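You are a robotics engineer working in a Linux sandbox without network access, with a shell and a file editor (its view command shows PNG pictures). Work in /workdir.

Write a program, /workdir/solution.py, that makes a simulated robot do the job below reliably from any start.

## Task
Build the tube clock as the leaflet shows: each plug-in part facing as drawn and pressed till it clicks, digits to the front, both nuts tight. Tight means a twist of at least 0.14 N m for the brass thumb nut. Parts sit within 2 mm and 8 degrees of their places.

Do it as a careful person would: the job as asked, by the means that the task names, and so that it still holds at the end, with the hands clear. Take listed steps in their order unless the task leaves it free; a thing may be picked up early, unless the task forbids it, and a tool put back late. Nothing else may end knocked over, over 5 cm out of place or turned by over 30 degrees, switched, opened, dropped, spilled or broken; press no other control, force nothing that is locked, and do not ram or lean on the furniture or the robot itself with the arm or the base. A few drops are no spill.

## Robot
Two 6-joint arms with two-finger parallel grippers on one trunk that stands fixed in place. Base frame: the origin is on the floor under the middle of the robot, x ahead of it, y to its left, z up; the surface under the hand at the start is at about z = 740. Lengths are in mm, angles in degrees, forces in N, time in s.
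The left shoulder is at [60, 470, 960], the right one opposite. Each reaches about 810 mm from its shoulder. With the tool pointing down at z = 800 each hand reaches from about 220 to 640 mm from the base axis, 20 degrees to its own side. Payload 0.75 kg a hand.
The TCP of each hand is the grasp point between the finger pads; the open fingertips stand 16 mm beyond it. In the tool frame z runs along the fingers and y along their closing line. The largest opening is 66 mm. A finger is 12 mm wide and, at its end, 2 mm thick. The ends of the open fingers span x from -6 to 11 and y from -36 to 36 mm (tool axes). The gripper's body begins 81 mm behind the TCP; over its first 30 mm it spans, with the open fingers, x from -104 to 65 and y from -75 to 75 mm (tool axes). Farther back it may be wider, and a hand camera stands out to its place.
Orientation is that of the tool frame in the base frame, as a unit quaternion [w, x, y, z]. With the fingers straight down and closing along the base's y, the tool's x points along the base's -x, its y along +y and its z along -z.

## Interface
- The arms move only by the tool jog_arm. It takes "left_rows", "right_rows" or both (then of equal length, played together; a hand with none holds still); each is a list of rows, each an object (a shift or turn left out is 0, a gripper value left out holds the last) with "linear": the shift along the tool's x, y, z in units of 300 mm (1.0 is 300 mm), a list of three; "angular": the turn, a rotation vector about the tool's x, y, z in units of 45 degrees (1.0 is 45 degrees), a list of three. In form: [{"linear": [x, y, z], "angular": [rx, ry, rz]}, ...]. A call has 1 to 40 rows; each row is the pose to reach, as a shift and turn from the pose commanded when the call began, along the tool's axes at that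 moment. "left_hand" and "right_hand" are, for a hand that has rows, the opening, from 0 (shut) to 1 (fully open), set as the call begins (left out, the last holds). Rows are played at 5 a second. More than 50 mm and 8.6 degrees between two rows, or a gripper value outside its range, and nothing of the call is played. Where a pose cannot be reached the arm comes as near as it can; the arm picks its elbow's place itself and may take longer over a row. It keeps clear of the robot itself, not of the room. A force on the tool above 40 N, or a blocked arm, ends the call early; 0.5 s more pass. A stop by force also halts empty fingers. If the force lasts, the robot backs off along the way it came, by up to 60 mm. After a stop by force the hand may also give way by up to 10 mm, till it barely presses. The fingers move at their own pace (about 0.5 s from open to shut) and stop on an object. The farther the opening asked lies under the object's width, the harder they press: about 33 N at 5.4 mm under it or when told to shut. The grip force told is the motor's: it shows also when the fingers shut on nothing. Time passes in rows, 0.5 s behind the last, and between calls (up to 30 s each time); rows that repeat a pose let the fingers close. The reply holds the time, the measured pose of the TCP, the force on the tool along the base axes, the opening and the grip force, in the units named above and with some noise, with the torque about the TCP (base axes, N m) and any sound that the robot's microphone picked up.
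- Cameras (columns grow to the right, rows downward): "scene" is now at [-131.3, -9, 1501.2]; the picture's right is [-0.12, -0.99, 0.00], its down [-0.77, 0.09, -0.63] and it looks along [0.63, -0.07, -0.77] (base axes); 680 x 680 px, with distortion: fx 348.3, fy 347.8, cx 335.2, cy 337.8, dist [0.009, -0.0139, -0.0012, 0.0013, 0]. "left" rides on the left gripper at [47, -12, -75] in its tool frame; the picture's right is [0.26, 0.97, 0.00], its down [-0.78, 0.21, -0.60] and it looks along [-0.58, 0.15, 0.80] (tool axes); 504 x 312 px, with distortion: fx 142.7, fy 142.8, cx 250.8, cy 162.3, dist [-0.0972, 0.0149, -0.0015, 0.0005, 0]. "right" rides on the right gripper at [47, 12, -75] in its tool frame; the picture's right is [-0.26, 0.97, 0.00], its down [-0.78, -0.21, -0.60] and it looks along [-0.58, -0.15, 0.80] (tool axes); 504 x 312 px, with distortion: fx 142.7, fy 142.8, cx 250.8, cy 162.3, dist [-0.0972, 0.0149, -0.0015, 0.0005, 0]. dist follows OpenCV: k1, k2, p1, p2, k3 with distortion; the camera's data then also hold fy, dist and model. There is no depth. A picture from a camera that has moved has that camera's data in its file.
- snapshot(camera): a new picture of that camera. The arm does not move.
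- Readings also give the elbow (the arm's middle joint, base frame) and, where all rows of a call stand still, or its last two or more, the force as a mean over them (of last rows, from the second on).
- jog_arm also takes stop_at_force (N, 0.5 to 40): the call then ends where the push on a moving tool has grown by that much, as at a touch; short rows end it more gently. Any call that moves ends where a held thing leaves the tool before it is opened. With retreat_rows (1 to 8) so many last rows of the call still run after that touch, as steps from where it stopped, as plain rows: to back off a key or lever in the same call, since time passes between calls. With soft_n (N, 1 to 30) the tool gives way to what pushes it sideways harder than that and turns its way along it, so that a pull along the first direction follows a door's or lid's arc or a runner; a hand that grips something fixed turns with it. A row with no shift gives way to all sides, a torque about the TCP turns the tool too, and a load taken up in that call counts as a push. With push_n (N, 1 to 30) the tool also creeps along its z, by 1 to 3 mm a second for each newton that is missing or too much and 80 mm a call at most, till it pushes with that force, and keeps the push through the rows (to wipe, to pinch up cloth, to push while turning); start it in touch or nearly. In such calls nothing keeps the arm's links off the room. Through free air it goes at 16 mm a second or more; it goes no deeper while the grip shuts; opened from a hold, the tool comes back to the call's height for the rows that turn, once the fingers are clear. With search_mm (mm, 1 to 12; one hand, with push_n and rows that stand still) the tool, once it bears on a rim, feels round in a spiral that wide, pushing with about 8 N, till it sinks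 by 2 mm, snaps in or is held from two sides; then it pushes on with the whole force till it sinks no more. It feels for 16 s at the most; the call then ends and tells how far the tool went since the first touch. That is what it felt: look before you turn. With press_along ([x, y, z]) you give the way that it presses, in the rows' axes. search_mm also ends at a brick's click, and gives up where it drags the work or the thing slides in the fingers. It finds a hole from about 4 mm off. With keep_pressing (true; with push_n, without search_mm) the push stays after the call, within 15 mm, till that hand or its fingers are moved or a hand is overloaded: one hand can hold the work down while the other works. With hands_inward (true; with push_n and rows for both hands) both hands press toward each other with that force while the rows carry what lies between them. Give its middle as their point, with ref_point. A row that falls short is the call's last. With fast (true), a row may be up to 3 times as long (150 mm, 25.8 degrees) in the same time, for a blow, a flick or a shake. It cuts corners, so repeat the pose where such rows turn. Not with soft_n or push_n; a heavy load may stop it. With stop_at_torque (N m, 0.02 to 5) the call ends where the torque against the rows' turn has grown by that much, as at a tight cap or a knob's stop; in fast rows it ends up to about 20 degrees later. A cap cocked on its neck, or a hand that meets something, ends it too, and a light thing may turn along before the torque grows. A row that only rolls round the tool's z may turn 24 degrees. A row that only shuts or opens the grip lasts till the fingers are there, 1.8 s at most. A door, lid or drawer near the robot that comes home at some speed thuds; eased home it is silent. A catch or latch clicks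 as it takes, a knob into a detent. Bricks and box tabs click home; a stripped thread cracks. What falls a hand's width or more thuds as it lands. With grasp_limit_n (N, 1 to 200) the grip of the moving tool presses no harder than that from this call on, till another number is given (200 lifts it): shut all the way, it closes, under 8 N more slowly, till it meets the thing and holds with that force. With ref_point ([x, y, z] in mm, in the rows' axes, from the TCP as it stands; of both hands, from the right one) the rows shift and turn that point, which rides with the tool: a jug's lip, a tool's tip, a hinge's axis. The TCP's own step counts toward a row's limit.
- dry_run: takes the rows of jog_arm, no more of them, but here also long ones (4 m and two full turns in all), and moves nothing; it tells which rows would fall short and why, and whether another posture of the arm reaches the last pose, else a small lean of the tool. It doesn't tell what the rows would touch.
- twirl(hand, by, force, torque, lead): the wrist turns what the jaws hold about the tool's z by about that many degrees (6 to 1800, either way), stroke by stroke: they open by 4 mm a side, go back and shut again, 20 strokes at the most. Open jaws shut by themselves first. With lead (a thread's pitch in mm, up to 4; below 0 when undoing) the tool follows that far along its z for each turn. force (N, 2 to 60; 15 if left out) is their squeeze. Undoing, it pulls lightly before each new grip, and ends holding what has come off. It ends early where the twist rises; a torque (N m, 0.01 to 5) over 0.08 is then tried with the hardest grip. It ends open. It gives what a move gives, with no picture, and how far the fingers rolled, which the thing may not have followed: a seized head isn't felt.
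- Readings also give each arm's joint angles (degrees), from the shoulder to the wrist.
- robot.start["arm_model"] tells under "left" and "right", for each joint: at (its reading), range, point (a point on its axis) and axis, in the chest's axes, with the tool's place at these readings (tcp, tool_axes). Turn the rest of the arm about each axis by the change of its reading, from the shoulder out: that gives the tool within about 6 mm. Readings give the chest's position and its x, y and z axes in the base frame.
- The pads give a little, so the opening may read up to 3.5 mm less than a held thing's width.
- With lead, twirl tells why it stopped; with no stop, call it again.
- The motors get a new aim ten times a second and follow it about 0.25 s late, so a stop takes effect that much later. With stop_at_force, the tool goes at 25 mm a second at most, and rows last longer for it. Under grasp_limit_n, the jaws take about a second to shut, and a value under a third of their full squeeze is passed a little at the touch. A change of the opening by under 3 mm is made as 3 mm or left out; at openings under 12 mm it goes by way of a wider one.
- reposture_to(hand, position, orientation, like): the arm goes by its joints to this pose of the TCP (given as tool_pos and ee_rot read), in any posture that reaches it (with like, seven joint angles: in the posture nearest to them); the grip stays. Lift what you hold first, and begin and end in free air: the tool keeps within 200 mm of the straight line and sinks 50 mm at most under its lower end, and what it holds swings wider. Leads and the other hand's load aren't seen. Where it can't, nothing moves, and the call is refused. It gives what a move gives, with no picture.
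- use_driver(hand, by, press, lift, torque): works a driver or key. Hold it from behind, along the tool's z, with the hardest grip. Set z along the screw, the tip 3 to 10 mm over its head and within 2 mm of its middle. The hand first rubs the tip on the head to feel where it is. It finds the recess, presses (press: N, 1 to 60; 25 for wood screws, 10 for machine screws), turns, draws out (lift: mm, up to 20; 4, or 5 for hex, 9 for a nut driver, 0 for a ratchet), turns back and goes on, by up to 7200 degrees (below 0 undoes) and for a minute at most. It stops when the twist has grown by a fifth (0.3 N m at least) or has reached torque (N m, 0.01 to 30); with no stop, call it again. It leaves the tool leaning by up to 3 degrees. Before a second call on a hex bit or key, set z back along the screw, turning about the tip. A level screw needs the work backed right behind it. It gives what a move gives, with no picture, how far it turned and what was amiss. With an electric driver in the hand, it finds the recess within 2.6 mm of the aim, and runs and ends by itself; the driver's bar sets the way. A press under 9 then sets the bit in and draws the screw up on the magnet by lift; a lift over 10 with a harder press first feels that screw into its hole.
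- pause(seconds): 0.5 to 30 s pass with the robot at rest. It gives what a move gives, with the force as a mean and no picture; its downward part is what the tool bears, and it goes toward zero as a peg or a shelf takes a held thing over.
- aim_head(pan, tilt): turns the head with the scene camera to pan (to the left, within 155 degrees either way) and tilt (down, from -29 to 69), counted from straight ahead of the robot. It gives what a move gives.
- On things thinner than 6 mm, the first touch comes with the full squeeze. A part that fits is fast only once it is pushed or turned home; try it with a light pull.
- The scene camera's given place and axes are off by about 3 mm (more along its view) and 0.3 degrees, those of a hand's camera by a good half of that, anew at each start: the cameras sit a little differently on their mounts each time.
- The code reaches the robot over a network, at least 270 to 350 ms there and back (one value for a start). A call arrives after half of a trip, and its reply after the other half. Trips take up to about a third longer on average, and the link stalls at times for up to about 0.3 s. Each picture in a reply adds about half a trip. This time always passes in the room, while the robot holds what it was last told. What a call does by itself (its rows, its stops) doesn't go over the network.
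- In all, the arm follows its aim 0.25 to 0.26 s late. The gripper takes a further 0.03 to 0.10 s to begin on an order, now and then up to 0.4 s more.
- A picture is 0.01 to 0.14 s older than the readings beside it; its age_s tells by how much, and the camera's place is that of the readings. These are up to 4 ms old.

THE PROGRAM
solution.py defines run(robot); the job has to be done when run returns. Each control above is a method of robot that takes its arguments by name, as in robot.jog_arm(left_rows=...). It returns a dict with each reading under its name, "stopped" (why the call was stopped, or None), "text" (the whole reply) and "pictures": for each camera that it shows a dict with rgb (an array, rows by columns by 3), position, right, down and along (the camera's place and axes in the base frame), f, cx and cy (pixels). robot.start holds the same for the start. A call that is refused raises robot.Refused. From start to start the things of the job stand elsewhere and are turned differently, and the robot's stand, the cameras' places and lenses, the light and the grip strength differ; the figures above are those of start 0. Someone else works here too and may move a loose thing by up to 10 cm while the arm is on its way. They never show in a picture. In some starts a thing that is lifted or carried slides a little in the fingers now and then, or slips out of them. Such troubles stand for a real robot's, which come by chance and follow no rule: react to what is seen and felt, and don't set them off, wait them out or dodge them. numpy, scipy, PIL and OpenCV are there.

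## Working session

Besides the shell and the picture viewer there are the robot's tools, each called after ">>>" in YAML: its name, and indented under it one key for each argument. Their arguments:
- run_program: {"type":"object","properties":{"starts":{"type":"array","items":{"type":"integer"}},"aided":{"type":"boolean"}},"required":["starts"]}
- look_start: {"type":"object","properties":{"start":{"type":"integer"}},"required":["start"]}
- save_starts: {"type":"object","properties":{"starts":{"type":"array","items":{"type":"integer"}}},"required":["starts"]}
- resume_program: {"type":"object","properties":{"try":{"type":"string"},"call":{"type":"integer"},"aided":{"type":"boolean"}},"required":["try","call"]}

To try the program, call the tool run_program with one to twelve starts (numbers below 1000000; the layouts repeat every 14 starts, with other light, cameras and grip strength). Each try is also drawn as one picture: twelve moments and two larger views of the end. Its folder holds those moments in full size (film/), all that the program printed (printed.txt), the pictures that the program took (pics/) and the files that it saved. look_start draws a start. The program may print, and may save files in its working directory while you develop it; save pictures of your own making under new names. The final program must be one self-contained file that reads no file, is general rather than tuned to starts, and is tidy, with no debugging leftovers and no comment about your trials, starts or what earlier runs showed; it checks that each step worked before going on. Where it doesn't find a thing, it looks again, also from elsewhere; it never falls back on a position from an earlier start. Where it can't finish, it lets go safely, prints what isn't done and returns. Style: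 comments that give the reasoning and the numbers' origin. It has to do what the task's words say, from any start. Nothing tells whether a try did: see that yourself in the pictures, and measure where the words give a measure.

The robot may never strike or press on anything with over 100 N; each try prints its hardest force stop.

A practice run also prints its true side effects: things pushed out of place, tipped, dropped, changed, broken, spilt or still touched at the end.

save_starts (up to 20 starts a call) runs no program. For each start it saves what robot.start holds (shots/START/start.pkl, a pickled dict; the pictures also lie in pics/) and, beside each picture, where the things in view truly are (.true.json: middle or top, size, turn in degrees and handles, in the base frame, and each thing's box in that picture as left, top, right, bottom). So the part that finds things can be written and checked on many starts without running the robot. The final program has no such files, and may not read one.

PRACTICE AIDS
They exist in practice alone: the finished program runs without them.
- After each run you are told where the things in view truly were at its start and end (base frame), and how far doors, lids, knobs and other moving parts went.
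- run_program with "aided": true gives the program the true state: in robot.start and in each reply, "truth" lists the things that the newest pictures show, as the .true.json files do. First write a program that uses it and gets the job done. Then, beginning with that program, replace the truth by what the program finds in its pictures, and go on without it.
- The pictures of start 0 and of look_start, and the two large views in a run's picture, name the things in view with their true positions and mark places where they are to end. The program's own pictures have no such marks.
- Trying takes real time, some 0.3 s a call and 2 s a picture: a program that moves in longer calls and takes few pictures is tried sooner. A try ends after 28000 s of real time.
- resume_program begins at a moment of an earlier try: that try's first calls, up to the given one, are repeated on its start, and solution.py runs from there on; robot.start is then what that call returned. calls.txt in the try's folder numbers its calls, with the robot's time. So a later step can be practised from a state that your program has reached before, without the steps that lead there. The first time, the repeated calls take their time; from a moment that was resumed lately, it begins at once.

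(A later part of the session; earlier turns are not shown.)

```bash
cd /workdir && sed -n 965,1390p solution.py
```

```text
# ----------------------------------------------------------------------------

# Link lengths as robot.start["arm_model"] gives them.
UPPER_ARM, FOREARM, HAND = np.array([59.55, 0.0, 300.0]), 300.0, 199.7
TOOL_DOWN = np.diag([-1.0, 1.0, -1.0])
# The joints' ranges from the same model, less a few degrees; the wrist is kept bent, off its singular line.
LOWEST, HIGHEST = np.array([-120.0, -60, 14, -110, 6, -170]), np.array([120.0, 69, 150, 110, 122, 170])
# Friction: a joint stays put until its order leads by SLACK degrees, and then stops within SCATTER.
SLACK = np.array([0.11, 0.8, 0.32, 0.2, 0.12, 0.12])
SCATTER = np.array([0.06, 0.07, 0.11, 0.1, 0.14, 0.14])
# N m for each degree by which an order leads its joint, from force readings against a fixed stop.
STIFFNESS = np.array([1.6, 4.6, 4.0, 1.0, 2.1, 0.25])
SHOULDER, WRIST = np.eye(6)[[1, 5]]


def quaternion_axes(quaternion):
    w, x, y, z = quaternion
    return Rotation.from_quat([x, y, z, w]).as_matrix()


def pointing(heading, lean=0.0, toward=None):
    """Tool axes with the camera on the near side as one looks along heading, and the fingers
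    leaning from straight down toward that heading or another one."""
    way = heading_vector(heading if toward is None else toward)
    return turn(np.cross(way, Z) * lean) @ turn(Z * heading) @ TOOL_DOWN


def camera_pose(picture):
    left, _, right = np.linalg.svd(np.stack([picture["right"], picture["down"], picture["along"]], 1))
    return pose(picture["position"], left @ right)


class Kinematics:
    """An arm's six joints, counted about the base's z or y when all stand at 0."""

    def __init__(self, shoulder):
        self.shoulder = np.asarray(shoulder, float)

    def chain(self, joints):
        """The tool's pose and its Jacobian (mm and degrees for a degree)."""
        axes, place, lines = np.eye(3), self.shoulder, []
        links = (0 * Z, UPPER_ARM, FOREARM * Z, 0 * Z, 0 * Z, HAND * Z)
        for angle, axis, link in zip(joints, (Z, Y, Y, Z, Y, Z), links):
            lines.append((axes @ axis, place))
            axes = axes @ turn(axis * angle)
            place = place + axes @ link
        directions, points = np.array(lines).transpose(1, 0, 2)
        return pose(place, axes), np.c_[np.radians(np.cross(directions, place - points)), directions].T

    def forward(self, joints):
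        return self.chain(joints)[0]

    def inverse(self, tool):
        """The joints for a pose with the elbow up and the wrist bent down, or None beyond reach."""
        wrist = tool[:3, 3] - HAND * tool[:3, 2] - self.shoulder
        out, far, upper = np.hypot(*wrist[:2]), norm(wrist), norm(UPPER_ARM)
        cosine = (upper ** 2 + far ** 2 - FOREARM ** 2) / (2 * upper * far)
        if abs(cosine) >= 1:
            return None
        waist = np.degrees(np.arctan2(wrist[1], wrist[0]))
        first = np.arctan2(out, wrist[2]) - np.arccos(cosine)
        second = np.degrees(np.arctan2(out - upper * np.sin(first), wrist[2] - upper * np.cos(first)))
        shoulder = np.degrees(first - np.arctan2(UPPER_ARM[0], UPPER_ARM[2]))
        rest = (turn(Z * waist) @ turn(Y * second)).T @ tool[:3, :3]
        roll, bend, spin = np.degrees([np.arctan2(rest[1, 2], rest[0, 2]), np.arccos(np.clip(rest[2, 2], -1, 1)),
                                       np.arctan2(rest[2, 1], -rest[2, 0])])
        return np.array([waist, shoulder, second - shoulder, roll, bend, spin])


class Arm(Kinematics):
    """An arm with its camera.  Poses are those of the real fingers, not the ones that the motors tell."""

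    def __init__(self, link, side):
        start = link.robot.start
        super().__init__(np.add(start["chest position"], start["arm_model"][side]["point"][1]))
        self.link, self.side = link, side
        self.signs = np.ones(6) if side == "right" else np.array([-1.0, 1, 1, -1, 1, -1])
        # What calibration finds: the joints' zero errors, the shoulder's shift and the fingers' pose on the wrist.
        self.offsets, self.stand, self.bend = np.zeros(6), np.zeros(3), np.eye(4)
        self.read(start)
        # The joints as last ordered; how far they hang below an order and lag behind it, and the doubt about both.
        self.order = self.joints.copy()
        self.sag, self.slack = np.zeros(6), SLACK.copy()
        self.unsure = np.array([np.diag([0.3, 0.2 * slack]) ** 2 for slack in SLACK])
        self.lens = Lens(start["pictures"][side])
        self.told_mount = inv(self.forward(self.joints)) @ camera_pose(start["pictures"][side])
        self.mount = self.told_mount.copy()
        self.brightest = np.zeros((self.lens.height, self.lens.width), np.float32)
        self.views, self.parked = [], False
        # What the hand holds and by which grip, its pose in the tool's frame and the picture that told so,
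        # whether it has met anything since, and whether the robot has told of its loss.
        self.held = self.grasp = self.hold = self.glimpse = None
        self.pushed = self.emptied = False
        link.arms.append(self)

    def read(self, reply):
        """The joint readings are rounded to 0.1 degrees, a millimetre at the tool; the pose sharpens them."""
        # The third of the seven readings is of a joint that this arm lacks.
        joints = np.delete(reply[self.side + "_joint angles"], 2) * self.signs
        told = pose(reply[self.side + "_tool_pos"], quaternion_axes(reply[self.side + "_ee_rot"]))
        tool, jacobian = self.chain(joints)
        weights = 1 / np.array([0.1, 0.1, 0.1, 0.05, 0.05, 0.05])
        rows = np.vstack([jacobian * weights[:, None], np.eye(6) / 0.04])
        self.joints = joints + np.linalg.lstsq(rows, np.r_[gap(told, tool) * weights, np.zeros(6)], rcond=None)[0]
        self.force = np.array(reply[self.side + "_wrist_force"], float)
        self.torque = np.array(reply[self.side + "_torque"], float)
        self.opening = float(reply[self.side + "_opening"])

    def tool_at(self, joints):
        return shifted(self.forward(joints + self.offsets), self.stand) @ self.bend

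    @property
    def tool(self):
        return self.tool_at(self.joints)

    def solve(self, tool):
        """The joint readings at which the real fingers have this pose, or None."""
        joints = self.inverse(shifted(tool, -self.stand) @ inv(self.bend))
        return None if joints is None else joints - self.offsets

    def joints_for(self, tool):
        joints = self.solve(tool)
        if joints is None:
            raise Trouble(f"a pose is beyond the {self.side} arm's reach")
        return joints

    def leeway(self, tool):
        """By how many degrees the joints stay inside their ranges at this pose; below 0 it is out of reach."""
        joints = self.solve(tool)
        return -90.0 if joints is None else float(np.minimum(joints - LOWEST, HIGHEST - joints).min())

    def outward(self, point):
        return heading_of(point - self.shoulder)

    def play(self, orders, **options):
        """Sends a list of joint orders as rows.  Gives the last reply.

        A call takes 40 rows of up to 50 mm and 8.6 degrees; a tenth of each step is kept in hand.
        """
        steps, last, self.parked = [], self.order, False
        for order in orders:
            step = gap(self.forward(order), self.forward(last))
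            count = int(max(norm(step[:3]) / 44, norm(step[3:]) / 7.8)) + 1
            steps += [last + (order - last) * (k + 1) / count for k in range(count)]
            last = order
        for first in range(0, len(steps), 40):
            part, back = steps[first:first + 40], inv(self.forward(self.order))
            moves = [back @ self.forward(order) for order in part]
            rows = [{"linear": (move[:3, 3] / 300).tolist(), "angular": (turn_of(move) / 45).tolist()}
                    for move in moves]
            reply = self.link.call("jog_arm", **{self.side + "_rows": rows}, **options)
            self.order = part[-1]
            # After a stop the robot takes the measured pose as its order.
            if reply["stopped"] or "out of reach" in reply["text"]:
                self.order = self.joints.copy()
                self.emptied = self.emptied or "left the tool" in str(reply["stopped"])
                reply["short"] = True
                break
        return reply

    def follow(self, path, hold=2, free=True, **options):
        """Takes the joints along a path, each led by its slack, and then eases them.

        Only a move through free air tells anything about sag and slack.
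        """
        orders, last, way = [], self.joints, np.zeros(6)
        start = self.joints
        for joints in path:
            moving = np.abs(joints - last) > SCATTER / 2
            way = np.where(moving, np.sign(joints - last), way)
            last = np.where(moving, joints, last)
            orders.append(joints + self.sag + way * self.slack)
        reply = self.play(orders + orders[-1:] * hold + [path[-1] + self.sag], **options)
        if "force on the tool" in str(reply["stopped"]):
            raise Trouble(f"the {self.side} hand has met something")
        if free and "short" not in reply:
            self.learn(path[-1] - self.joints, way, np.abs(path[-1] - start).max())
        return reply

    def learn(self, short, way, travel):
        """A Kalman step for each joint's sag and slack, from how far it fell short.

        Both change with the posture, so they are the less sure the farther the arm has gone.
        """
        for k in range(6):
            self.unsure[k] += np.diag([0.015 + 0.01 * min(travel, 30), 0.001 * min(travel, 30)]) ** 2
            if way[k]:
                effect = np.array([1.0, way[k]])
                gain = self.unsure[k] @ effect / (effect @ self.unsure[k] @ effect + SCATTER[k] ** 2)
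                self.sag[k] += gain[0] * short[k]
                self.slack[k] = np.clip(self.slack[k] + gain[1] * short[k], SLACK[k] / 2, SLACK[k] * 2)
                self.unsure[k] -= np.outer(gain, effect @ self.unsure[k])

    def line(self, target, pace=30.0, first=None):
        """Joint positions along the straight way to a pose, pace mm apart; the wrist turns the way its range allows."""
        first = self.joints if first is None else first
        start, goal = self.tool_at(first), self.joints_for(target)
        spin = goal[5] - first[5]
        step = gap(target @ pose(axes=turn(-Z * spin)), start)
        count = int(max(norm(step[:3]) / pace, norm(step[3:]) / 5, abs(spin) / 6.5)) + 1
        path = []
        for k in range(1, count):
            joints = self.solve(nudged(start, step * k / count) @ pose(axes=turn(Z * spin * k / count)))
            even = first + (goal - first) * k / count
            if joints is None or (np.minimum(joints - LOWEST, HIGHEST - joints)[:5] < 0).any():
                joints = even
            joints[5] = even[5] + wrap(joints[5] - even[5])
            path.append(joints)
        return path + [goal]

    def move(self, *targets, pace=30.0, **options):
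        path = [self.joints]
        for target in targets:
            path += self.line(target, pace, path[-1])
        return self.follow(path[1:], **options)

    def settle(self, target, within=0.6, tries=4, height=0.5):
        """Moves to a pose again and again until the readings have the fingers there; height is that error's weight."""
        for _ in range(tries):
            miss = gap(target, self.tool)
            if norm(miss[:3] * (1, 1, height)) < within and norm(miss[3:]) < 0.7:
                break
            self.move(target, pace=12)

    def lead(self, force, torque=(0, 0, 0)):
        """By how much the orders must lead the joints for the tool to exert this force and torque."""
        jacobian = self.chain(self.joints)[1]
        return (np.degrees(force) @ jacobian[:3] / 1000 + np.asarray(torque) @ jacobian[3:]) / STIFFNESS

    def press(self, force, at=(0, 0, 0), rows=6, **options):
        """Builds up a force at a point of the tool.  A plain order to go down would push sideways too, half as hard."""
        lead = self.lead(force, np.cross(self.tool[:3, :3] @ at, force) / 1000)
        # Friction takes the first part of each lead.
        lead += np.clip(lead, -self.slack, self.slack) * 0.7
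        start, end = self.order, self.joints + self.sag + lead
        ramp = [start + (end - start) * (k + 1) / rows for k in range(rows)]
        return self.play(ramp + [end] * 3, **options)

    def dipped(self, joints, by):
        """The joints with the tool let down so far by the shoulder alone."""
        return joints + SHOULDER * by / -self.chain(joints)[1][2, 1]

    def dip(self, by):
        """Lets the tool down with only one joint moving, which strays half as far as a straight move does."""
        end = self.order + SHOULDER * (self.dipped(self.joints, by) + self.sag + self.slack - self.order)
        return self.play([self.order + (end - self.order) * share for share in (0.5, 0.7, 0.85, 1, 1, 1)])

    def ease(self):
        """Takes all push off the tool, so that it does not spring aside when it comes free."""
        rest = self.joints + self.sag
        return self.play([(self.order + rest) / 2] + [rest] * 3)

    def grip(self, opening):
        """The fingers take some 0.6 s, which is three rows."""
        return self.play([self.order] * 3, **{self.side + "_hand": opening / WIDEST})

    def look(self):
        picture = self.link.call("snapshot", camera=self.side)["pictures"][self.side]
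        if self.opening > WIDEST - 0.5:
            self.brightest = np.maximum(self.brightest, picture["rgb"].mean(2, dtype=np.float32))
        return Shot(picture["rgb"], self.lens, self.tool @ self.mount, finger_mask(self.lens, self.mount, self.opening))


class Link:
    """The way to the robot.  latched tells whether the last sound was a part clicking home, not one coming free."""

    def __init__(self, robot):
        self.robot, self.arms, self.latched = robot, [], False

    def call(self, name, **arguments):
        reply = getattr(self.robot, name)(**arguments)
        heard = str(reply.get("heard"))
        if "snap" in heard or "pop" in heard:
            self.latched = heard.rfind("snap") > heard.rfind("pop")
        if "left_tool_pos" in reply:
            for arm in self.arms:
                arm.read(reply)
        return reply

# ----------------------------------------------------------------------------
# Keeping clear.  The hand is a cloud of points and each thing an upright box.
# ----------------------------------------------------------------------------


def box_points(low, high, spacing):
    """Points on the faces of a box."""
    lines = [np.linspace(a, b, int((b - a) / spacing) + 2) for a, b in zip(low, high)]
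    grid = np.stack(np.meshgrid(*lines), -1).reshape(-1, 3)
    return grid[((grid == low) | (grid == high)).any(1)]


# The body as the robot's description gives it, drawn on to the wrist, and the camera's housing.
BODY_POINTS = np.vstack([
    box_points((-104, -75, -111), (65, 75, -81), 20), box_points((-50, -50, -230), (65, 50, -111), 30),
    [(x, y, z) for x, z in ((31, -88), (47, -75), (63, -62), (77, -81)) for y in (-35, -12, 12, 35)]])
# One finger, from its 2 mm end back to the slide: the corners of its section at each depth.
FINGER_POINTS = np.array([(x, y, z) for z in (16, 12, 8, 3, -3, -10, -20, -32, -45, -60)
                          for x in np.linspace(-2 - 0.36 * (16 - z), 10 + 0.2 * (16 - z), 4)
                          for y in (0.1 * (16 - z), 2.5 + 0.44 * (16 - z))])


def hand_points(opening):
    return np.vstack([finger_points(FINGER_POINTS, opening, 1), finger_points(FINGER_POINTS, opening, -1), BODY_POINTS])


def room_around(points, boxes):
    """The least distance from points to boxes, each the pose of its foot and a size as in Kind."""
    least = np.inf
    for frame, size in boxes:
        at = np.abs(carry(inv(frame), points) - Z * size[-1] / 2)
        if len(size) == 3:
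            out = at - (*size[:2], size[2] / 2)
        else:
            out = np.c_[np.hypot(*at.T[:2]) - size[0], at[:, 2] - size[1] / 2]
        least = min(least, (np.linalg.norm(np.maximum(out, 0), axis=1) + np.minimum(out.max(1), 0)).min())
    return float(least)


def room_ahead(points):
    """How far points are from the leaflets, which stand along the mats' far edge and lean back by some 20 degrees."""
    return float((690 + 0.35 * (points[:, 2] - TABLE) - points[:, 0]).min())


def raised(arm, tool, by):
    """The pose so much higher, drawn in toward the shoulder as far as the arm's reach asks."""
    for back in range(0, 200, 5):
        higher = shifted(tool, Z * by - heading_vector(arm.outward(tool[:3, 3])) * back)
        if arm.leeway(higher) > 0:
            return higher
    return tool


def travel(arm, target, boxes, load=None, margin=22.0):
    """Takes the hand to a pose by the lowest way that keeps it and its load (points in the tool's frame) clear.

    The margin is twice what the soft joints sag on a long move.
    """
    points = hand_points(arm.opening) if load is None else np.vstack([hand_points(arm.opening), load])

    def room(tool):
        cloud = carry(tool, points)
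        return min(room_around(cloud, boxes), cloud[:, 2].min() - TABLE)

    start, best = arm.tool, None
    lower = min(start[2, 3], target[2, 3])
    for rise in range(0, 281, 20):
        ends = [raised(arm, tool, max(lower + rise - tool[2, 3], 0)) for tool in (start, target)]
        first = arm.solve(ends[0])
        path = [first] + arm.line(ends[1], 20, first)
        least = min(room(arm.tool_at(joints)) for joints in path if joints is not None)
        if best is None or least > best[0] + 1:
            best = least, ends
        if least > margin:
            break
    over_start, over_target = best[1]
    if norm(gap(over_start, start)) > 1:
        reply = arm.move(over_start, over_target)
    else:
        reply = arm.move(over_target)
    if norm(gap(over_target, target)) > 1 and not reply["stopped"]:
        reply = arm.move(target, pace=20)
    return reply



# ----------------------------------------------------------------------------
# Calibration.
# ----------------------------------------------------------------------------


def view_pose(arm, point, distance, spin=0.0, lean=0.0, toward=0.0):
    """A tool pose that has the point in the free upper half of the hand's picture.

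    spin and toward count from the line that leads out from the shoulder.  The tool leans out
    farther where the arm would not reach otherwise.
    """
    out = arm.outward(point)
    sight = np.array([-0.12, -np.sign(arm.mount[1, 3]) * 0.08, 1.0])
    for more in range(0, 60, 4):
        axes = turn(np.cross(heading_vector(out), Z) * more) @ pointing(out + spin, lean, out + toward)
        tool = pose(point - axes @ (sight * distance + arm.mount[:3, 3]), axes)
        if arm.leeway(tool) > 2:
            return tool
    return None


def calibrate(arms, anchors):
    """Finds the joints' zero errors from views of the base, which stands flat on the table.

    Each view is (joints, the base as the camera saw it, its information matrix, the number of the
    place where the base stood).  anchors holds a guess (x, y, yaw) for each place; better ones come back.
    """
    arms = [arm for arm in arms if arm.views]
    # Each arm has six offsets, six numbers for its bend and two for its stand.
    count = 14 * len(arms)
    # The robot's description allows for some degrees at the joints, and 6 mm or so in the head camera's guess.
    doubts = np.r_[np.tile([1.5, 1.5, 1.5, 3, 3, 3, 1, 1, 1, 0.2, 0.2, 0.2, 4, 4], len(arms)),
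                   np.tile([6, 6, 1], len(anchors))]
    guess = np.r_[np.zeros(count), np.ravel(anchors)]
    # The joints' play makes each view some tenths of a mm and of a degree less sure than its fit says.
    floor = np.diag([0.4, 0.4, 0.4, 0.3, 0.3, 0.1]) ** 2
    views = [(arm, joints, seen, np.linalg.inv(np.linalg.cholesky(4 * np.linalg.inv(sure) + floor)), place)
             for arm in arms for joints, seen, sure, place in arm.views]

    def misses(scaled):
        values = guess + scaled * doubts
        for arm, own in zip(arms, values[:count].reshape(-1, 14)):
            arm.offsets, arm.bend, arm.stand = own[:6], pose(own[6:9], turn(own[9:12])), np.r_[own[12:], 0]
        stood = [level(x, y, TABLE, yaw) for x, y, yaw in values[count:].reshape(-1, 3)]
        return np.concatenate([white @ gap(arm.tool_at(joints) @ arm.mount @ seen, stood[place])
                               for arm, joints, seen, white, place in views] + [scaled])

    scaled = least_squares(misses, np.zeros(len(guess)), loss="soft_l1", f_scale=2, max_nfev=15).x
    misses(scaled)
    return (guess + scaled * doubts)[count:].reshape(-1, 3)


def find_blur(shot, solids, frame):
    """Cameras differ in sharpness; this keeps the blur with which the drawing fits best."""
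    scores = {}
    for shot.lens.blur in (0.45, 0.55, 0.65, 0.8, 1.0, 1.25):
        match = Match(shot, solids, frame)
        scores[shot.lens.blur] = ((match.image - match.drawn) ** 2 * match.weight[..., None]).sum() / match.weight.sum()
    shot.lens.blur = min(scores, key=scores.get)
```

```bash
cd /workdir && sed -n 1390,1826p solution.py
```

```text
# ----------------------------------------------------------------------------
# What is known of the bench.
# ----------------------------------------------------------------------------

# The part of the table that the arms reach, as its middle and its half sizes.
BENCH, BENCH_SPAN = np.array([515.0, -50.0, TABLE]), np.array([275.0, 470.0])
# Small parts lie on the wooden table, which ends some 400 mm to the left; the dark gap there would pass for one.
SMALL_BENCH, SMALL_SPAN = np.array([515.0, -135.0, TABLE]), np.array([275.0, 435.0])
# With the fingers leaning by 45 degrees a hand reaches the table this far from its shoulder.
FARTHEST = 740.0
# The deck that the arms stand on, as a box: the cameras show its front edge at x = 174, 98 mm above the table.
DECK = level(-126, 0, TABLE), (300, 620, 98)


class Thing:
    """A part; frame is the pose of its foot, on the base once it is mounted and else in the room."""

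    def __init__(self, kind, frame, racked=False):
        # A tube may be racked, and any part perched: loose at its seat on the base.
        self.kind, self.frame, self.racked, self.perched = kind, frame, racked, False
        # Whether a hand's camera has made sure of it or has missed it, and how often a hand has failed to take it.
        self.seen, self.doubted, self.fumbles = False, False, 0
        # A nut is snug once it is down and done once it is tight; a tube is done once it is seen to face the front.
        self.snug, self.done, self.tries = False, False, 0

    @property
    def on_table(self):
        return self.frame[2, 3] < TABLE + 6 and not self.racked

    def cloud(self):
        """Points on its outside, in its own frame."""
        size = self.kind.size
        return box_points((-size[0], -size[-2], 0), (size[0], size[-2], size[-1]), 15)


class Bench:
    """The poses of the base, the rack and the plate's rest, the loose and the mounted parts, and the head camera."""

    def __init__(self, link):
        self.link, self.lens = link, Lens(link.robot.start["pictures"]["scene"])
        # amiss is how far the head camera's given place is off, by the hands' account.
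        self.lens.blur, self.amiss = 0.6, np.zeros(3)
        self.base = self.rack = self.rest = None
        self.loose, self.mounted = [], []
        # All specks in the last survey, and what stood out beside the parts before any was touched.
        self.clutter, self.fixtures = np.zeros((0, 3)), None
        # Where a part was sought in vain, and where each kind of part was last lost.
        self.failures, self.lost = [], {}
        # Whether a hand has missed the base or the rack since the head last looked.
        self.stale = False

    def wanted(self, name):
        """The places on the base that still lack this kind of part."""
        return [level(*place) for place in dict(STEPS)[name]
                if not any(thing.kind.name == name and apart(thing.frame, pose(place)) < 5 for thing in self.mounted)]

    def of_kind(self, name):
        return [thing for thing in self.loose if thing.kind.part == name]

    def racked(self):
        return [thing for thing in self.loose if thing.racked]

    def clock(self):
        """The model of the base with what is on it."""
        return BASE + [solid.moved(*thing.frame[:3, 3]) for thing in self.mounted for solid in thing.kind.solids]

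    def stock(self):
        """The model of the rack with the tubes that are left in it."""
        places = [(inv(self.rack) @ tube.frame)[:3, 3] for tube in self.racked()]
        return RACK + [solid.moved(*place) for place in places for solid in TUBE_SKETCH]

    def boxes(self, but=None):
        """All that the hands must keep clear of."""
        boxes = [DECK] + [(thing.frame, thing.kind.size) for thing in self.loose if thing is not but]
        if self.base is not None and (but is None or but.kind.name != "base"):
            boxes.append((self.base, KINDS["base"].size))
            boxes += [(self.base @ level(x, RING_Y, 0), (12, RING_TOP)) for x in RINGS]
            boxes += [(self.base @ level(side * STUD_X, STUD_Y, 0), (2.5, STUD)) for side in (1, -1)]
            boxes += [(self.base @ thing.frame, thing.kind.size) for thing in self.mounted if thing is not but]
        if self.rest is not None and (but is None or but.kind.name != "plate"):
            boxes.append((self.rest, (85, 30, 12)))
        return boxes + ([] if self.rack is None else [(self.rack, KINDS["rack"].size)])

    def picture(self):
        """A picture by the head camera, without the hands."""
        picture = self.link.call("snapshot", camera="scene")["pictures"]["scene"]
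        shot = Shot(picture["rgb"], self.lens, shifted(camera_pose(picture), self.amiss))
        hands = np.zeros(shot.hidden.shape, np.uint8)
        for arm in self.link.arms:
            cv2.fillPoly(hands, [cv2.convexHull(shot.pixels(carry(arm.tool, hand_points(WIDEST))).astype(np.int32))], 1)
        return shot.without(grow(hands, 6))

    def mend(self, by):
        """Corrects all that the head camera has told by a shift that the hands have found."""
        self.amiss, self.clutter = self.amiss + by, self.clutter + by
        for thing in self.loose:
            thing.frame = shifted(thing.frame, by)
        if self.fixtures is not None:
            self.fixtures.camera = shifted(self.fixtures.camera, by)
        self.rack, self.rest = (None if frame is None else shifted(frame, by) for frame in (self.rack, self.rest))

    def find_large(self, shot, kind, solids, sketch=None):
        """The pose at which a large thing fits a picture best, if it fits well.

        The search's score and the fit's are multiplied; 0.3 asks for about 0.55 of each.
        """
        best = 0.3, None
        for score, frame in search_large(shot, kind, sketch or kind.sketch, BENCH, BENCH_SPAN):
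            match = fit(shot, solids, frame, (20, 20, *ON_TABLE, 10), (2, 1, 0), judged=0)
            if score * match.score > best[0] and match.shown > 0.5:
                best = score * match.score, upright(match.frame, frame[2, 3])
        return best[1]

    def find_again(self, shot, kind, solids, frame):
        """Looks where a large thing stood before it looks everywhere."""
        if frame is not None:
            match = fit(shot, solids, upright(frame, TABLE), (10, 10, *ON_TABLE, 5), (2, 1, 0), judged=0)
            if match.score > 0.55:
                return upright(match.frame, TABLE)
        return self.find_large(shot, kind, solids, None if solids is kind.solids else solids)

    def move_base(self, base):
        """What lies loose on the base goes with it."""
        for thing in self.loose:
            if thing.perched:
                thing.frame = base @ inv(self.base) @ thing.frame
        self.base = base

    def move_rack(self, rack):
        """The rack looks the same half a turn round; its tubes go with it the shorter way."""
        if rack[:2, 0] @ self.rack[:2, 0] < 0:
            rack = rack @ level(0, 0, 0, 180)
        for tube in self.racked():
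            tube.frame = rack @ inv(self.rack) @ tube.frame
        self.rack = rack

    def find_base(self, shot):
        base = self.find_again(shot, KINDS["base"], self.clock() if self.mounted else BASE, self.base)
        if base is not None:
            self.move_base(base)
        return base is not None

    def find_rack(self, shot):
        if self.rack is None:
            rack = self.rack = self.find_large(shot, KINDS["rack"], FULL_RACK)
            if rack is not None:
                self.loose += [Thing(KINDS["tube"], rack @ level(x, y, RACK_FLOOR), True) for x, y in HOLES]
        else:
            rack = self.find_again(shot, KINDS["rack"], self.stock(), self.rack)
            if rack is not None:
                self.move_rack(rack)
        return rack is not None

    def find_plate(self, shot):
        plate = self.find_large(shot, KINDS["plate"], RESTING_PLATE)
        if plate is not None:
            self.loose.append(Thing(KINDS["plate"], plate))
            if self.rest is None:
                self.rest = upright(plate, TABLE)

    def find_small(self, shot, middle, span):
        """Hands the specks out to the kinds of part still missing, the best fits first.

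        Most parts score over 0.7, but a neighbour or a dark mat can bring that down to what other kits' parts get.
        So the plain finds are taken out of the picture before the doubtful ones are sought.
        """
        for least in (0.7, -np.inf):
            shot, offers = self.bare(shot), []
            places, new_places = ([place for place in specks(shot, middle, span, fixtures)
                                   if min(norm((place - arm.shoulder)[:2]) for arm in self.link.arms) < FARTHEST][:45]
                                  for fixtures in (None, self.fixtures))
            for name in filter(self.missing, LIES):
                found = [] if name == "tube" else search_small(shot, KINDS[name], places)
                found = [(score, frame) for score, frame in found if score > 0.4]
                if name in self.lost:
                    # A fallen part may look like anything from afar; the nearer and plainer specks are the likelier.
                    found += [(0.65 - norm(place - self.lost[name]) / 1500 - 0.01 * rank, pose(place))
                              for rank, place in enumerate(new_places)]
                things = [(score, Thing(KINDS[name], frame)) for score, frame in found]
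                offers += [(score - 0.2 * self.misses(thing), thing) for score, thing in things]
            for score, thing in sorted(offers, key=first_of, reverse=True):
                if (score > least and self.missing(thing.kind.name) and self.misses(thing) < 3
                        and room_around(carry(thing.frame, [5 * Z]), self.boxes()) > 4):
                    self.loose.append(thing)

    def misses(self, thing):
        """How often this kind of part was sought in vain about where this one is."""
        return sum(name == thing.kind.part and apart(frame, thing.frame) < 14 for name, frame in self.failures)

    def put_by(self, thing):
        """Notes that a part was not found at its place.  It may be there all the same, and lie askew."""
        thing.doubted = True
        self.failures.append((thing.kind.part, thing.frame))
        # A single miss of what only the head has seen is likelier to be a mix-up than a fall.
        if thing.seen or self.misses(thing) > 1:
            self.lost.setdefault(thing.kind.part, thing.frame[:3, 3])
        # The survey takes these on trust, so they are struck off here.
        if (thing.perched or thing.racked) and self.misses(thing) >= 2:
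            self.loose.remove(thing)
            self.miss(thing.kind.part, thing.frame)

    def miss(self, name, frame):
        """Notes where a part has gone missing.  The head cannot tell a stray tube on the rack, so a hand looks first."""
        self.lost[name] = frame[:3, 3]
        if name == "tube":
            self.loose.append(Thing(KINDS[name], upright(frame, TABLE)))
            self.loose[-1].seen = True

    def perch(self, thing, seat):
        """Notes that a part lies loose at its seat: a nut where its thread begins, all else a little above home."""
        thing.frame = self.base @ pose((*seat[:2, 3], NUT_LOOSE if thing.kind.name == "nut" else seat[2, 3] + 1), seat)
        thing.perched, thing.racked = True, False
        self.loose.append(thing)

    def lose(self, thing, frame):
        """Notes that a part has left a hand at that pose.  Over its seat, it has likely dropped into that."""
        if thing.kind.name == "base" or thing in self.mounted:
            return
        for seat in self.wanted(thing.kind.part):
            if apart(self.base @ seat, frame) < 4:
                return self.perch(thing, seat)
        self.miss(thing.kind.part, frame)

    def floor(self, middle, span):
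        """Points 2 mm apart on the table or the rack's top, within span of middle."""
        steps = np.arange(-span, span + 1, 2.0)
        points = np.array([(middle[0] + x, middle[1] + y, TABLE) for x in steps for y in steps])
        if self.rack is not None:
            points[:, 2] += RACK_TOP * (np.abs(carry(inv(self.rack), points))[:, :2] < KINDS["rack"].size[:2]).all(1)
        return points

    def fumble(self, thing):
        """Notes that a part was not got hold of.  It may have toppled, and at every third time it is doubted."""
        thing.fumbles += 1
        self.lost.setdefault(thing.kind.part, thing.frame[:3, 3])
        if thing.fumbles % 3 == 0:
            self.put_by(thing)

    def missing(self, name):
        """Whether fewer such parts are known than the clock still needs."""
        return len(self.of_kind(name)) < len(self.wanted(name))

    def bare(self, shot):
        """A picture without the things that have been found."""
        shot = shot.without(shot.cover(self.clock(), self.base, 1))
        if self.rack is not None:
            shot = shot.without(shot.cover(self.stock(), self.rack, 1))
        for thing in self.loose:
            if thing.kind.name == "plate":
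                shot = shot.without(shot.cover([Solid((0, 0, 108, 29), -12, 3, "gold")], thing.frame, 1))
            elif not thing.racked:
                shot = shot.without(shot.cover(thing.kind.solids, thing.frame, 2))
        return shot

    @staticmethod
    def stays(thing, shot):
        """Whether a part is still taken to be where it was.  If so it keeps its name, whatever else has turned up."""
        if thing.racked or thing.perched or (thing.seen and not thing.doubted):
            return True
        return not (thing.doubted or thing.kind.large) and spot(shot, thing.kind.solids, thing.frame, 1)[0] > 0.55

    def survey(self, shot):
        """Takes stock anew in a picture of the whole bench, whose base has been found."""
        self.stale, self.loose = False, [thing for thing in self.loose if self.stays(thing, shot)]
        self.find_rack(shot.without(shot.cover(self.clock(), self.base, 1)))
        if self.missing("plate"):
            self.find_plate(self.bare(shot))
        self.find_small(shot, SMALL_BENCH, SMALL_SPAN)
        self.clutter = specks(self.bare(shot), BENCH, BENCH_SPAN)[:45]
        if self.fixtures is None and not (self.lost or self.mounted) and not any(map(self.missing, LIES)):
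            # What the parked hands hide counts as fixtures too.
            strength = np.maximum(standing_out(self.bare(shot), BENCH), np.float32(255) * shot.hidden)
            self.fixtures = Shot(cv2.dilate(strength, np.ones((3, 3))), shot.lens, shot.camera)


# ----------------------------------------------------------------------------
# Choosing a grip: one that an arm can reach and has room for, both where the
# thing lies and where it is to go.  The costs only rank the grips: 1 stands for
# 7 degrees of lean, 3 degrees nearer a joint's end or 0.7 mm less room.
# ----------------------------------------------------------------------------

# The outline of a finger's pad, from 35 mm up round the tip and back.
PAD = np.vstack([np.linspace(a, b, 40) for a, b in (((-14.6, 0, -18), (-2, 0, 16)), ((-2, 0, 16), (10, 0, 16)),
                                                    ((10, 0, 16), (17, 0, -18)))])
# The middle of the fingertips.
TIP = np.array([4.0, 0.0, 16.0])
# Leaning to the camera's side, the hand clears the table up to 50 degrees; the other way its long side dips early.
LEANS = (0, 5, 10, 15, 20, 25, 30, 35, 40, 45, 50, -5, -10, -15, -20)
ALL_ROUND = np.arange(0, 360, 15)
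# How high above a part's foot the fingertips end.  A module sinks 2 mm into its socket before it needs a push, and
# its board ends at 7 mm: held at 3 mm it has 4 mm in the pads.
TIP_HEIGHTS = {"chip": 3.0, "red module": 3.2, "blue module": 3.2, "buzzer": 4.8, "sleeve": 8.0, "nut": 2.5,
               "tube": 45.0}
# These lie so deep in the pads that a millimetre of height does not matter.
DEEP_GRIPS = ("sleeve", "tube", "plate")
# Above this a tube is too narrow to touch the pads.
GLASS_TOP = 62.0


class Grip:
    """The tool's pose in a thing's frame, with its lowest point at low and the pads centred on point below top.

    The fingers open by gape more than width.  They end up width apart, or down to narrowest if the thing may turn
    between them.  pivot is the middle of what they hold.
    """

    def __init__(self, point, axes, low, top, width=0.0, gape=0.0, cost=0.0, narrowest=None):
        pad = PAD @ axes.T
        lift = low - pad[:, 2].min()
        touching = pad[pad[:, 2] + lift < top]
        self.tool = pose((*(point - (touching.min(0) + touching.max(0))[:2] / 2), lift), axes)
        self.pivot = np.array([*point, (max(low, 0) + top) / 2])
        self.width, self.narrowest, self.opening, self.cost = width, narrowest or width, min(width + gape, WIDEST), cost


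def plate_grips(plate):
    """The fingers go into two holes and take the web between them; a finger fits a hole up to 34 degrees of lean.

    The bars of the plate's rest lie under its outer holes.  From behind and without a lean, the camera sees little
    of the base past the plate.
    """
    low, rolls = (0.3, [0]) if plate.on_table else (-4, (0, 7, -7, 14, -14, 20, -20))
    return [Grip((x, RING_Y), turn(Y * roll) @ pointing(heading, lean), low, 3, width, 18,
                 0.003 * x * x + 0.15 * abs(lean) + 0.03 * roll ** 2 + 0.5 * max(10 - lean, 0) * (heading == 270))
            for x, width in ((0, 5), (30.5, 14), (-30.5, 14)) for heading in (90, 270)
            for lean in (0, 8, 15, 20, 25, 30, 34, -8, -15) for roll in rolls]


def rough_grips(thing, gape):
    """Grips that only serve to bring a part nearer.

    A light part turns square to the pads when they meet it askew, or else it is held by its corners.  Held off its
    middle, it can be got from close beside something else.
    """
    size = thing.kind.size
    if len(size) == 2:
        sides = [(heading, 2 * size[0], 0) for heading in ALL_ROUND]
    else:
        sides = [(90 * k + askew, 2 * np.abs(heading_vector(90 * k + askew)) @ (size[1], size[0], 0), askew)
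                 for k in range(4) for askew in (0, 8, -8, 15, -15, 25, -25, 35, -35, 45)]
    low = TIP_HEIGHTS["tube"] if thing.kind.name == "tube" else 2.5
    # A lying tube is so long that it is only taken square, and it may be taken by either end.
    long = thing.kind is LYING_TUBE
    return [Grip(heading_vector(heading)[:2] * aside * (24 if long else 3.5), pointing(heading, lean), low,
                 min(size[-1], GLASS_TOP), width, gape, lean_cost(lean) + 0.3 * abs(askew) + 10 * abs(aside),
                 2 * min(size[:-1]) if askew else None)
            for heading, width, askew in sides if width < 50 and not (askew and long) for lean in LEANS
            for aside in ((0, 1, -1) if abs(lean) <= 10 else [0])]


def lean_cost(lean):
    return 0.15 * abs(lean) + 0.1 * max(-lean, 0) + 0.5 * max(lean - 40, 0) + 0.8 * max(lean - 45, 0)


def grips(thing, rough):
    """The ways to hold a thing."""
    kind = thing.kind
    # On the base the rings leave no room for a wide opening.
    gape = 8 if thing.perched else 14
    if kind.name == "base":
        # The base is wider than the hand opens.  The notch between its two middle rings is near its centre.
        return [Grip((0, RING_Y), pointing(heading, lean), BOARD + 3, RING_TOP, 19, 15, 0.5 * abs(lean))
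                for heading in (0, 180) for lean in LEANS if abs(lean) <= 20]
    if kind.name == "plate":
        return plate_grips(thing)
    if rough:
        return rough_grips(thing, gape)
    if kind.fallen:
        return [rolling_grip(kind, lean) for lean in (45, 40, 35, 30)]
    # A part that has to be pressed home gets less lean, as the push would swing it between the pads.
    return [Grip((0, 0), pointing(heading, lean), TIP_HEIGHTS[kind.name], min(kind.size[-1], GLASS_TOP),
                 2 * kind.size[-2], gape, lean_cost(lean))
            for heading in (ALL_ROUND if len(kind.size) == 2 else (0, 180))
            for lean in LEANS if lean <= (15 if kind.name in PLUGS else 25)]


def rolling_grip(kind, lean):
    """A grip that leans along y, to roll a fallen part by leaning back.  The tips stay 2 mm inside its far side."""
    grip = Grip((0, 0), pointing(90, lean), 2.5, kind.size[-1], 2 * kind.size[0], 14)
    grip.tool[1, 3] -= max(carry(grip.tool, PAD)[:, 1].max() + 2 - kind.size[-2], 0)
    return grip


def rolled(kind, angle):
    """The pose in which a fallen part stands on the edge of its far side."""
    axes, half = turn(-X * angle), np.array([0, kind.size[-2], kind.size[-1] / 2])
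    return pose(Z * (np.abs(axes[2]) @ half), axes) @ pose(-Z * half[2])


def reach_cost(arm, tool, lift=0.0):
    """Counts against a pose near the end of a joint's range, where the arm is stretched and least exact."""
    joints = arm.solve(tool)
    if joints is None or (lift and arm.leeway(shifted(tool, Z * lift)) < 0):
        return np.inf
    leeway = np.minimum(joints - LOWEST, HIGHEST - joints).min()
    return np.inf if leeway < 0 else 0.3 * max(14 - leeway, 0) + 0.01 * abs(joints[5])


def room_cost(tool, opening, boxes, least=1.5):
    """Counts against a pose with little room round the hand."""
    cloud = carry(tool, hand_points(opening))
    body = cloud[-len(BODY_POINTS):]
    room = min(room_around(cloud, boxes), room_around(body, boxes) - 5, body[:, 2].min() - TABLE - 5)
    return np.inf if room < least else 1.5 * max(6 - room, 0) + 0.2 * max(15 - room_ahead(body), 0)


def plan(arms, thing, goals, boxes, rough, misses):
    """The best (arm, grip, goal) to take a thing to one of the goals, each (cost, pose); None if there is none.

    After a miss the costs are shuffled a little, so that the next try is with another grip and from another side.
    """
    chance = np.random.default_rng(misses)
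    offers = [(grip.cost + reach_cost(arm, thing.frame @ grip.tool, 15) + 6 * misses * chance.random(), arm, grip)
              for grip in grips(thing, rough) for arm in arms]
    best = np.inf, None
    for cost, arm, grip in sorted(offers, key=first_of):
        if cost >= best[0]:
            break
        start = thing.frame @ grip.tool
        cost += room_cost(start, grip.opening, boxes)
        if cost >= best[0]:
            continue
        spin = arm.solve(start)[5]
        ends = [(extra + reach_cost(arm, goal @ grip.tool, 25), goal)
                for extra, goal in goals if cost + extra < best[0]]
        for more, goal in sorted(ends, key=first_of):
            if cost + more >= best[0]:
                break
            # To let go, the fingers open by 7 mm or so.
            end = goal @ grip.tool
            more += 0.01 * abs(arm.solve(end)[5] - spin) + room_cost(end, grip.width + 7, boxes, 0.5)
            if cost + more < best[0]:
                best = cost + more, (arm, grip, goal)
    return best[1]
```

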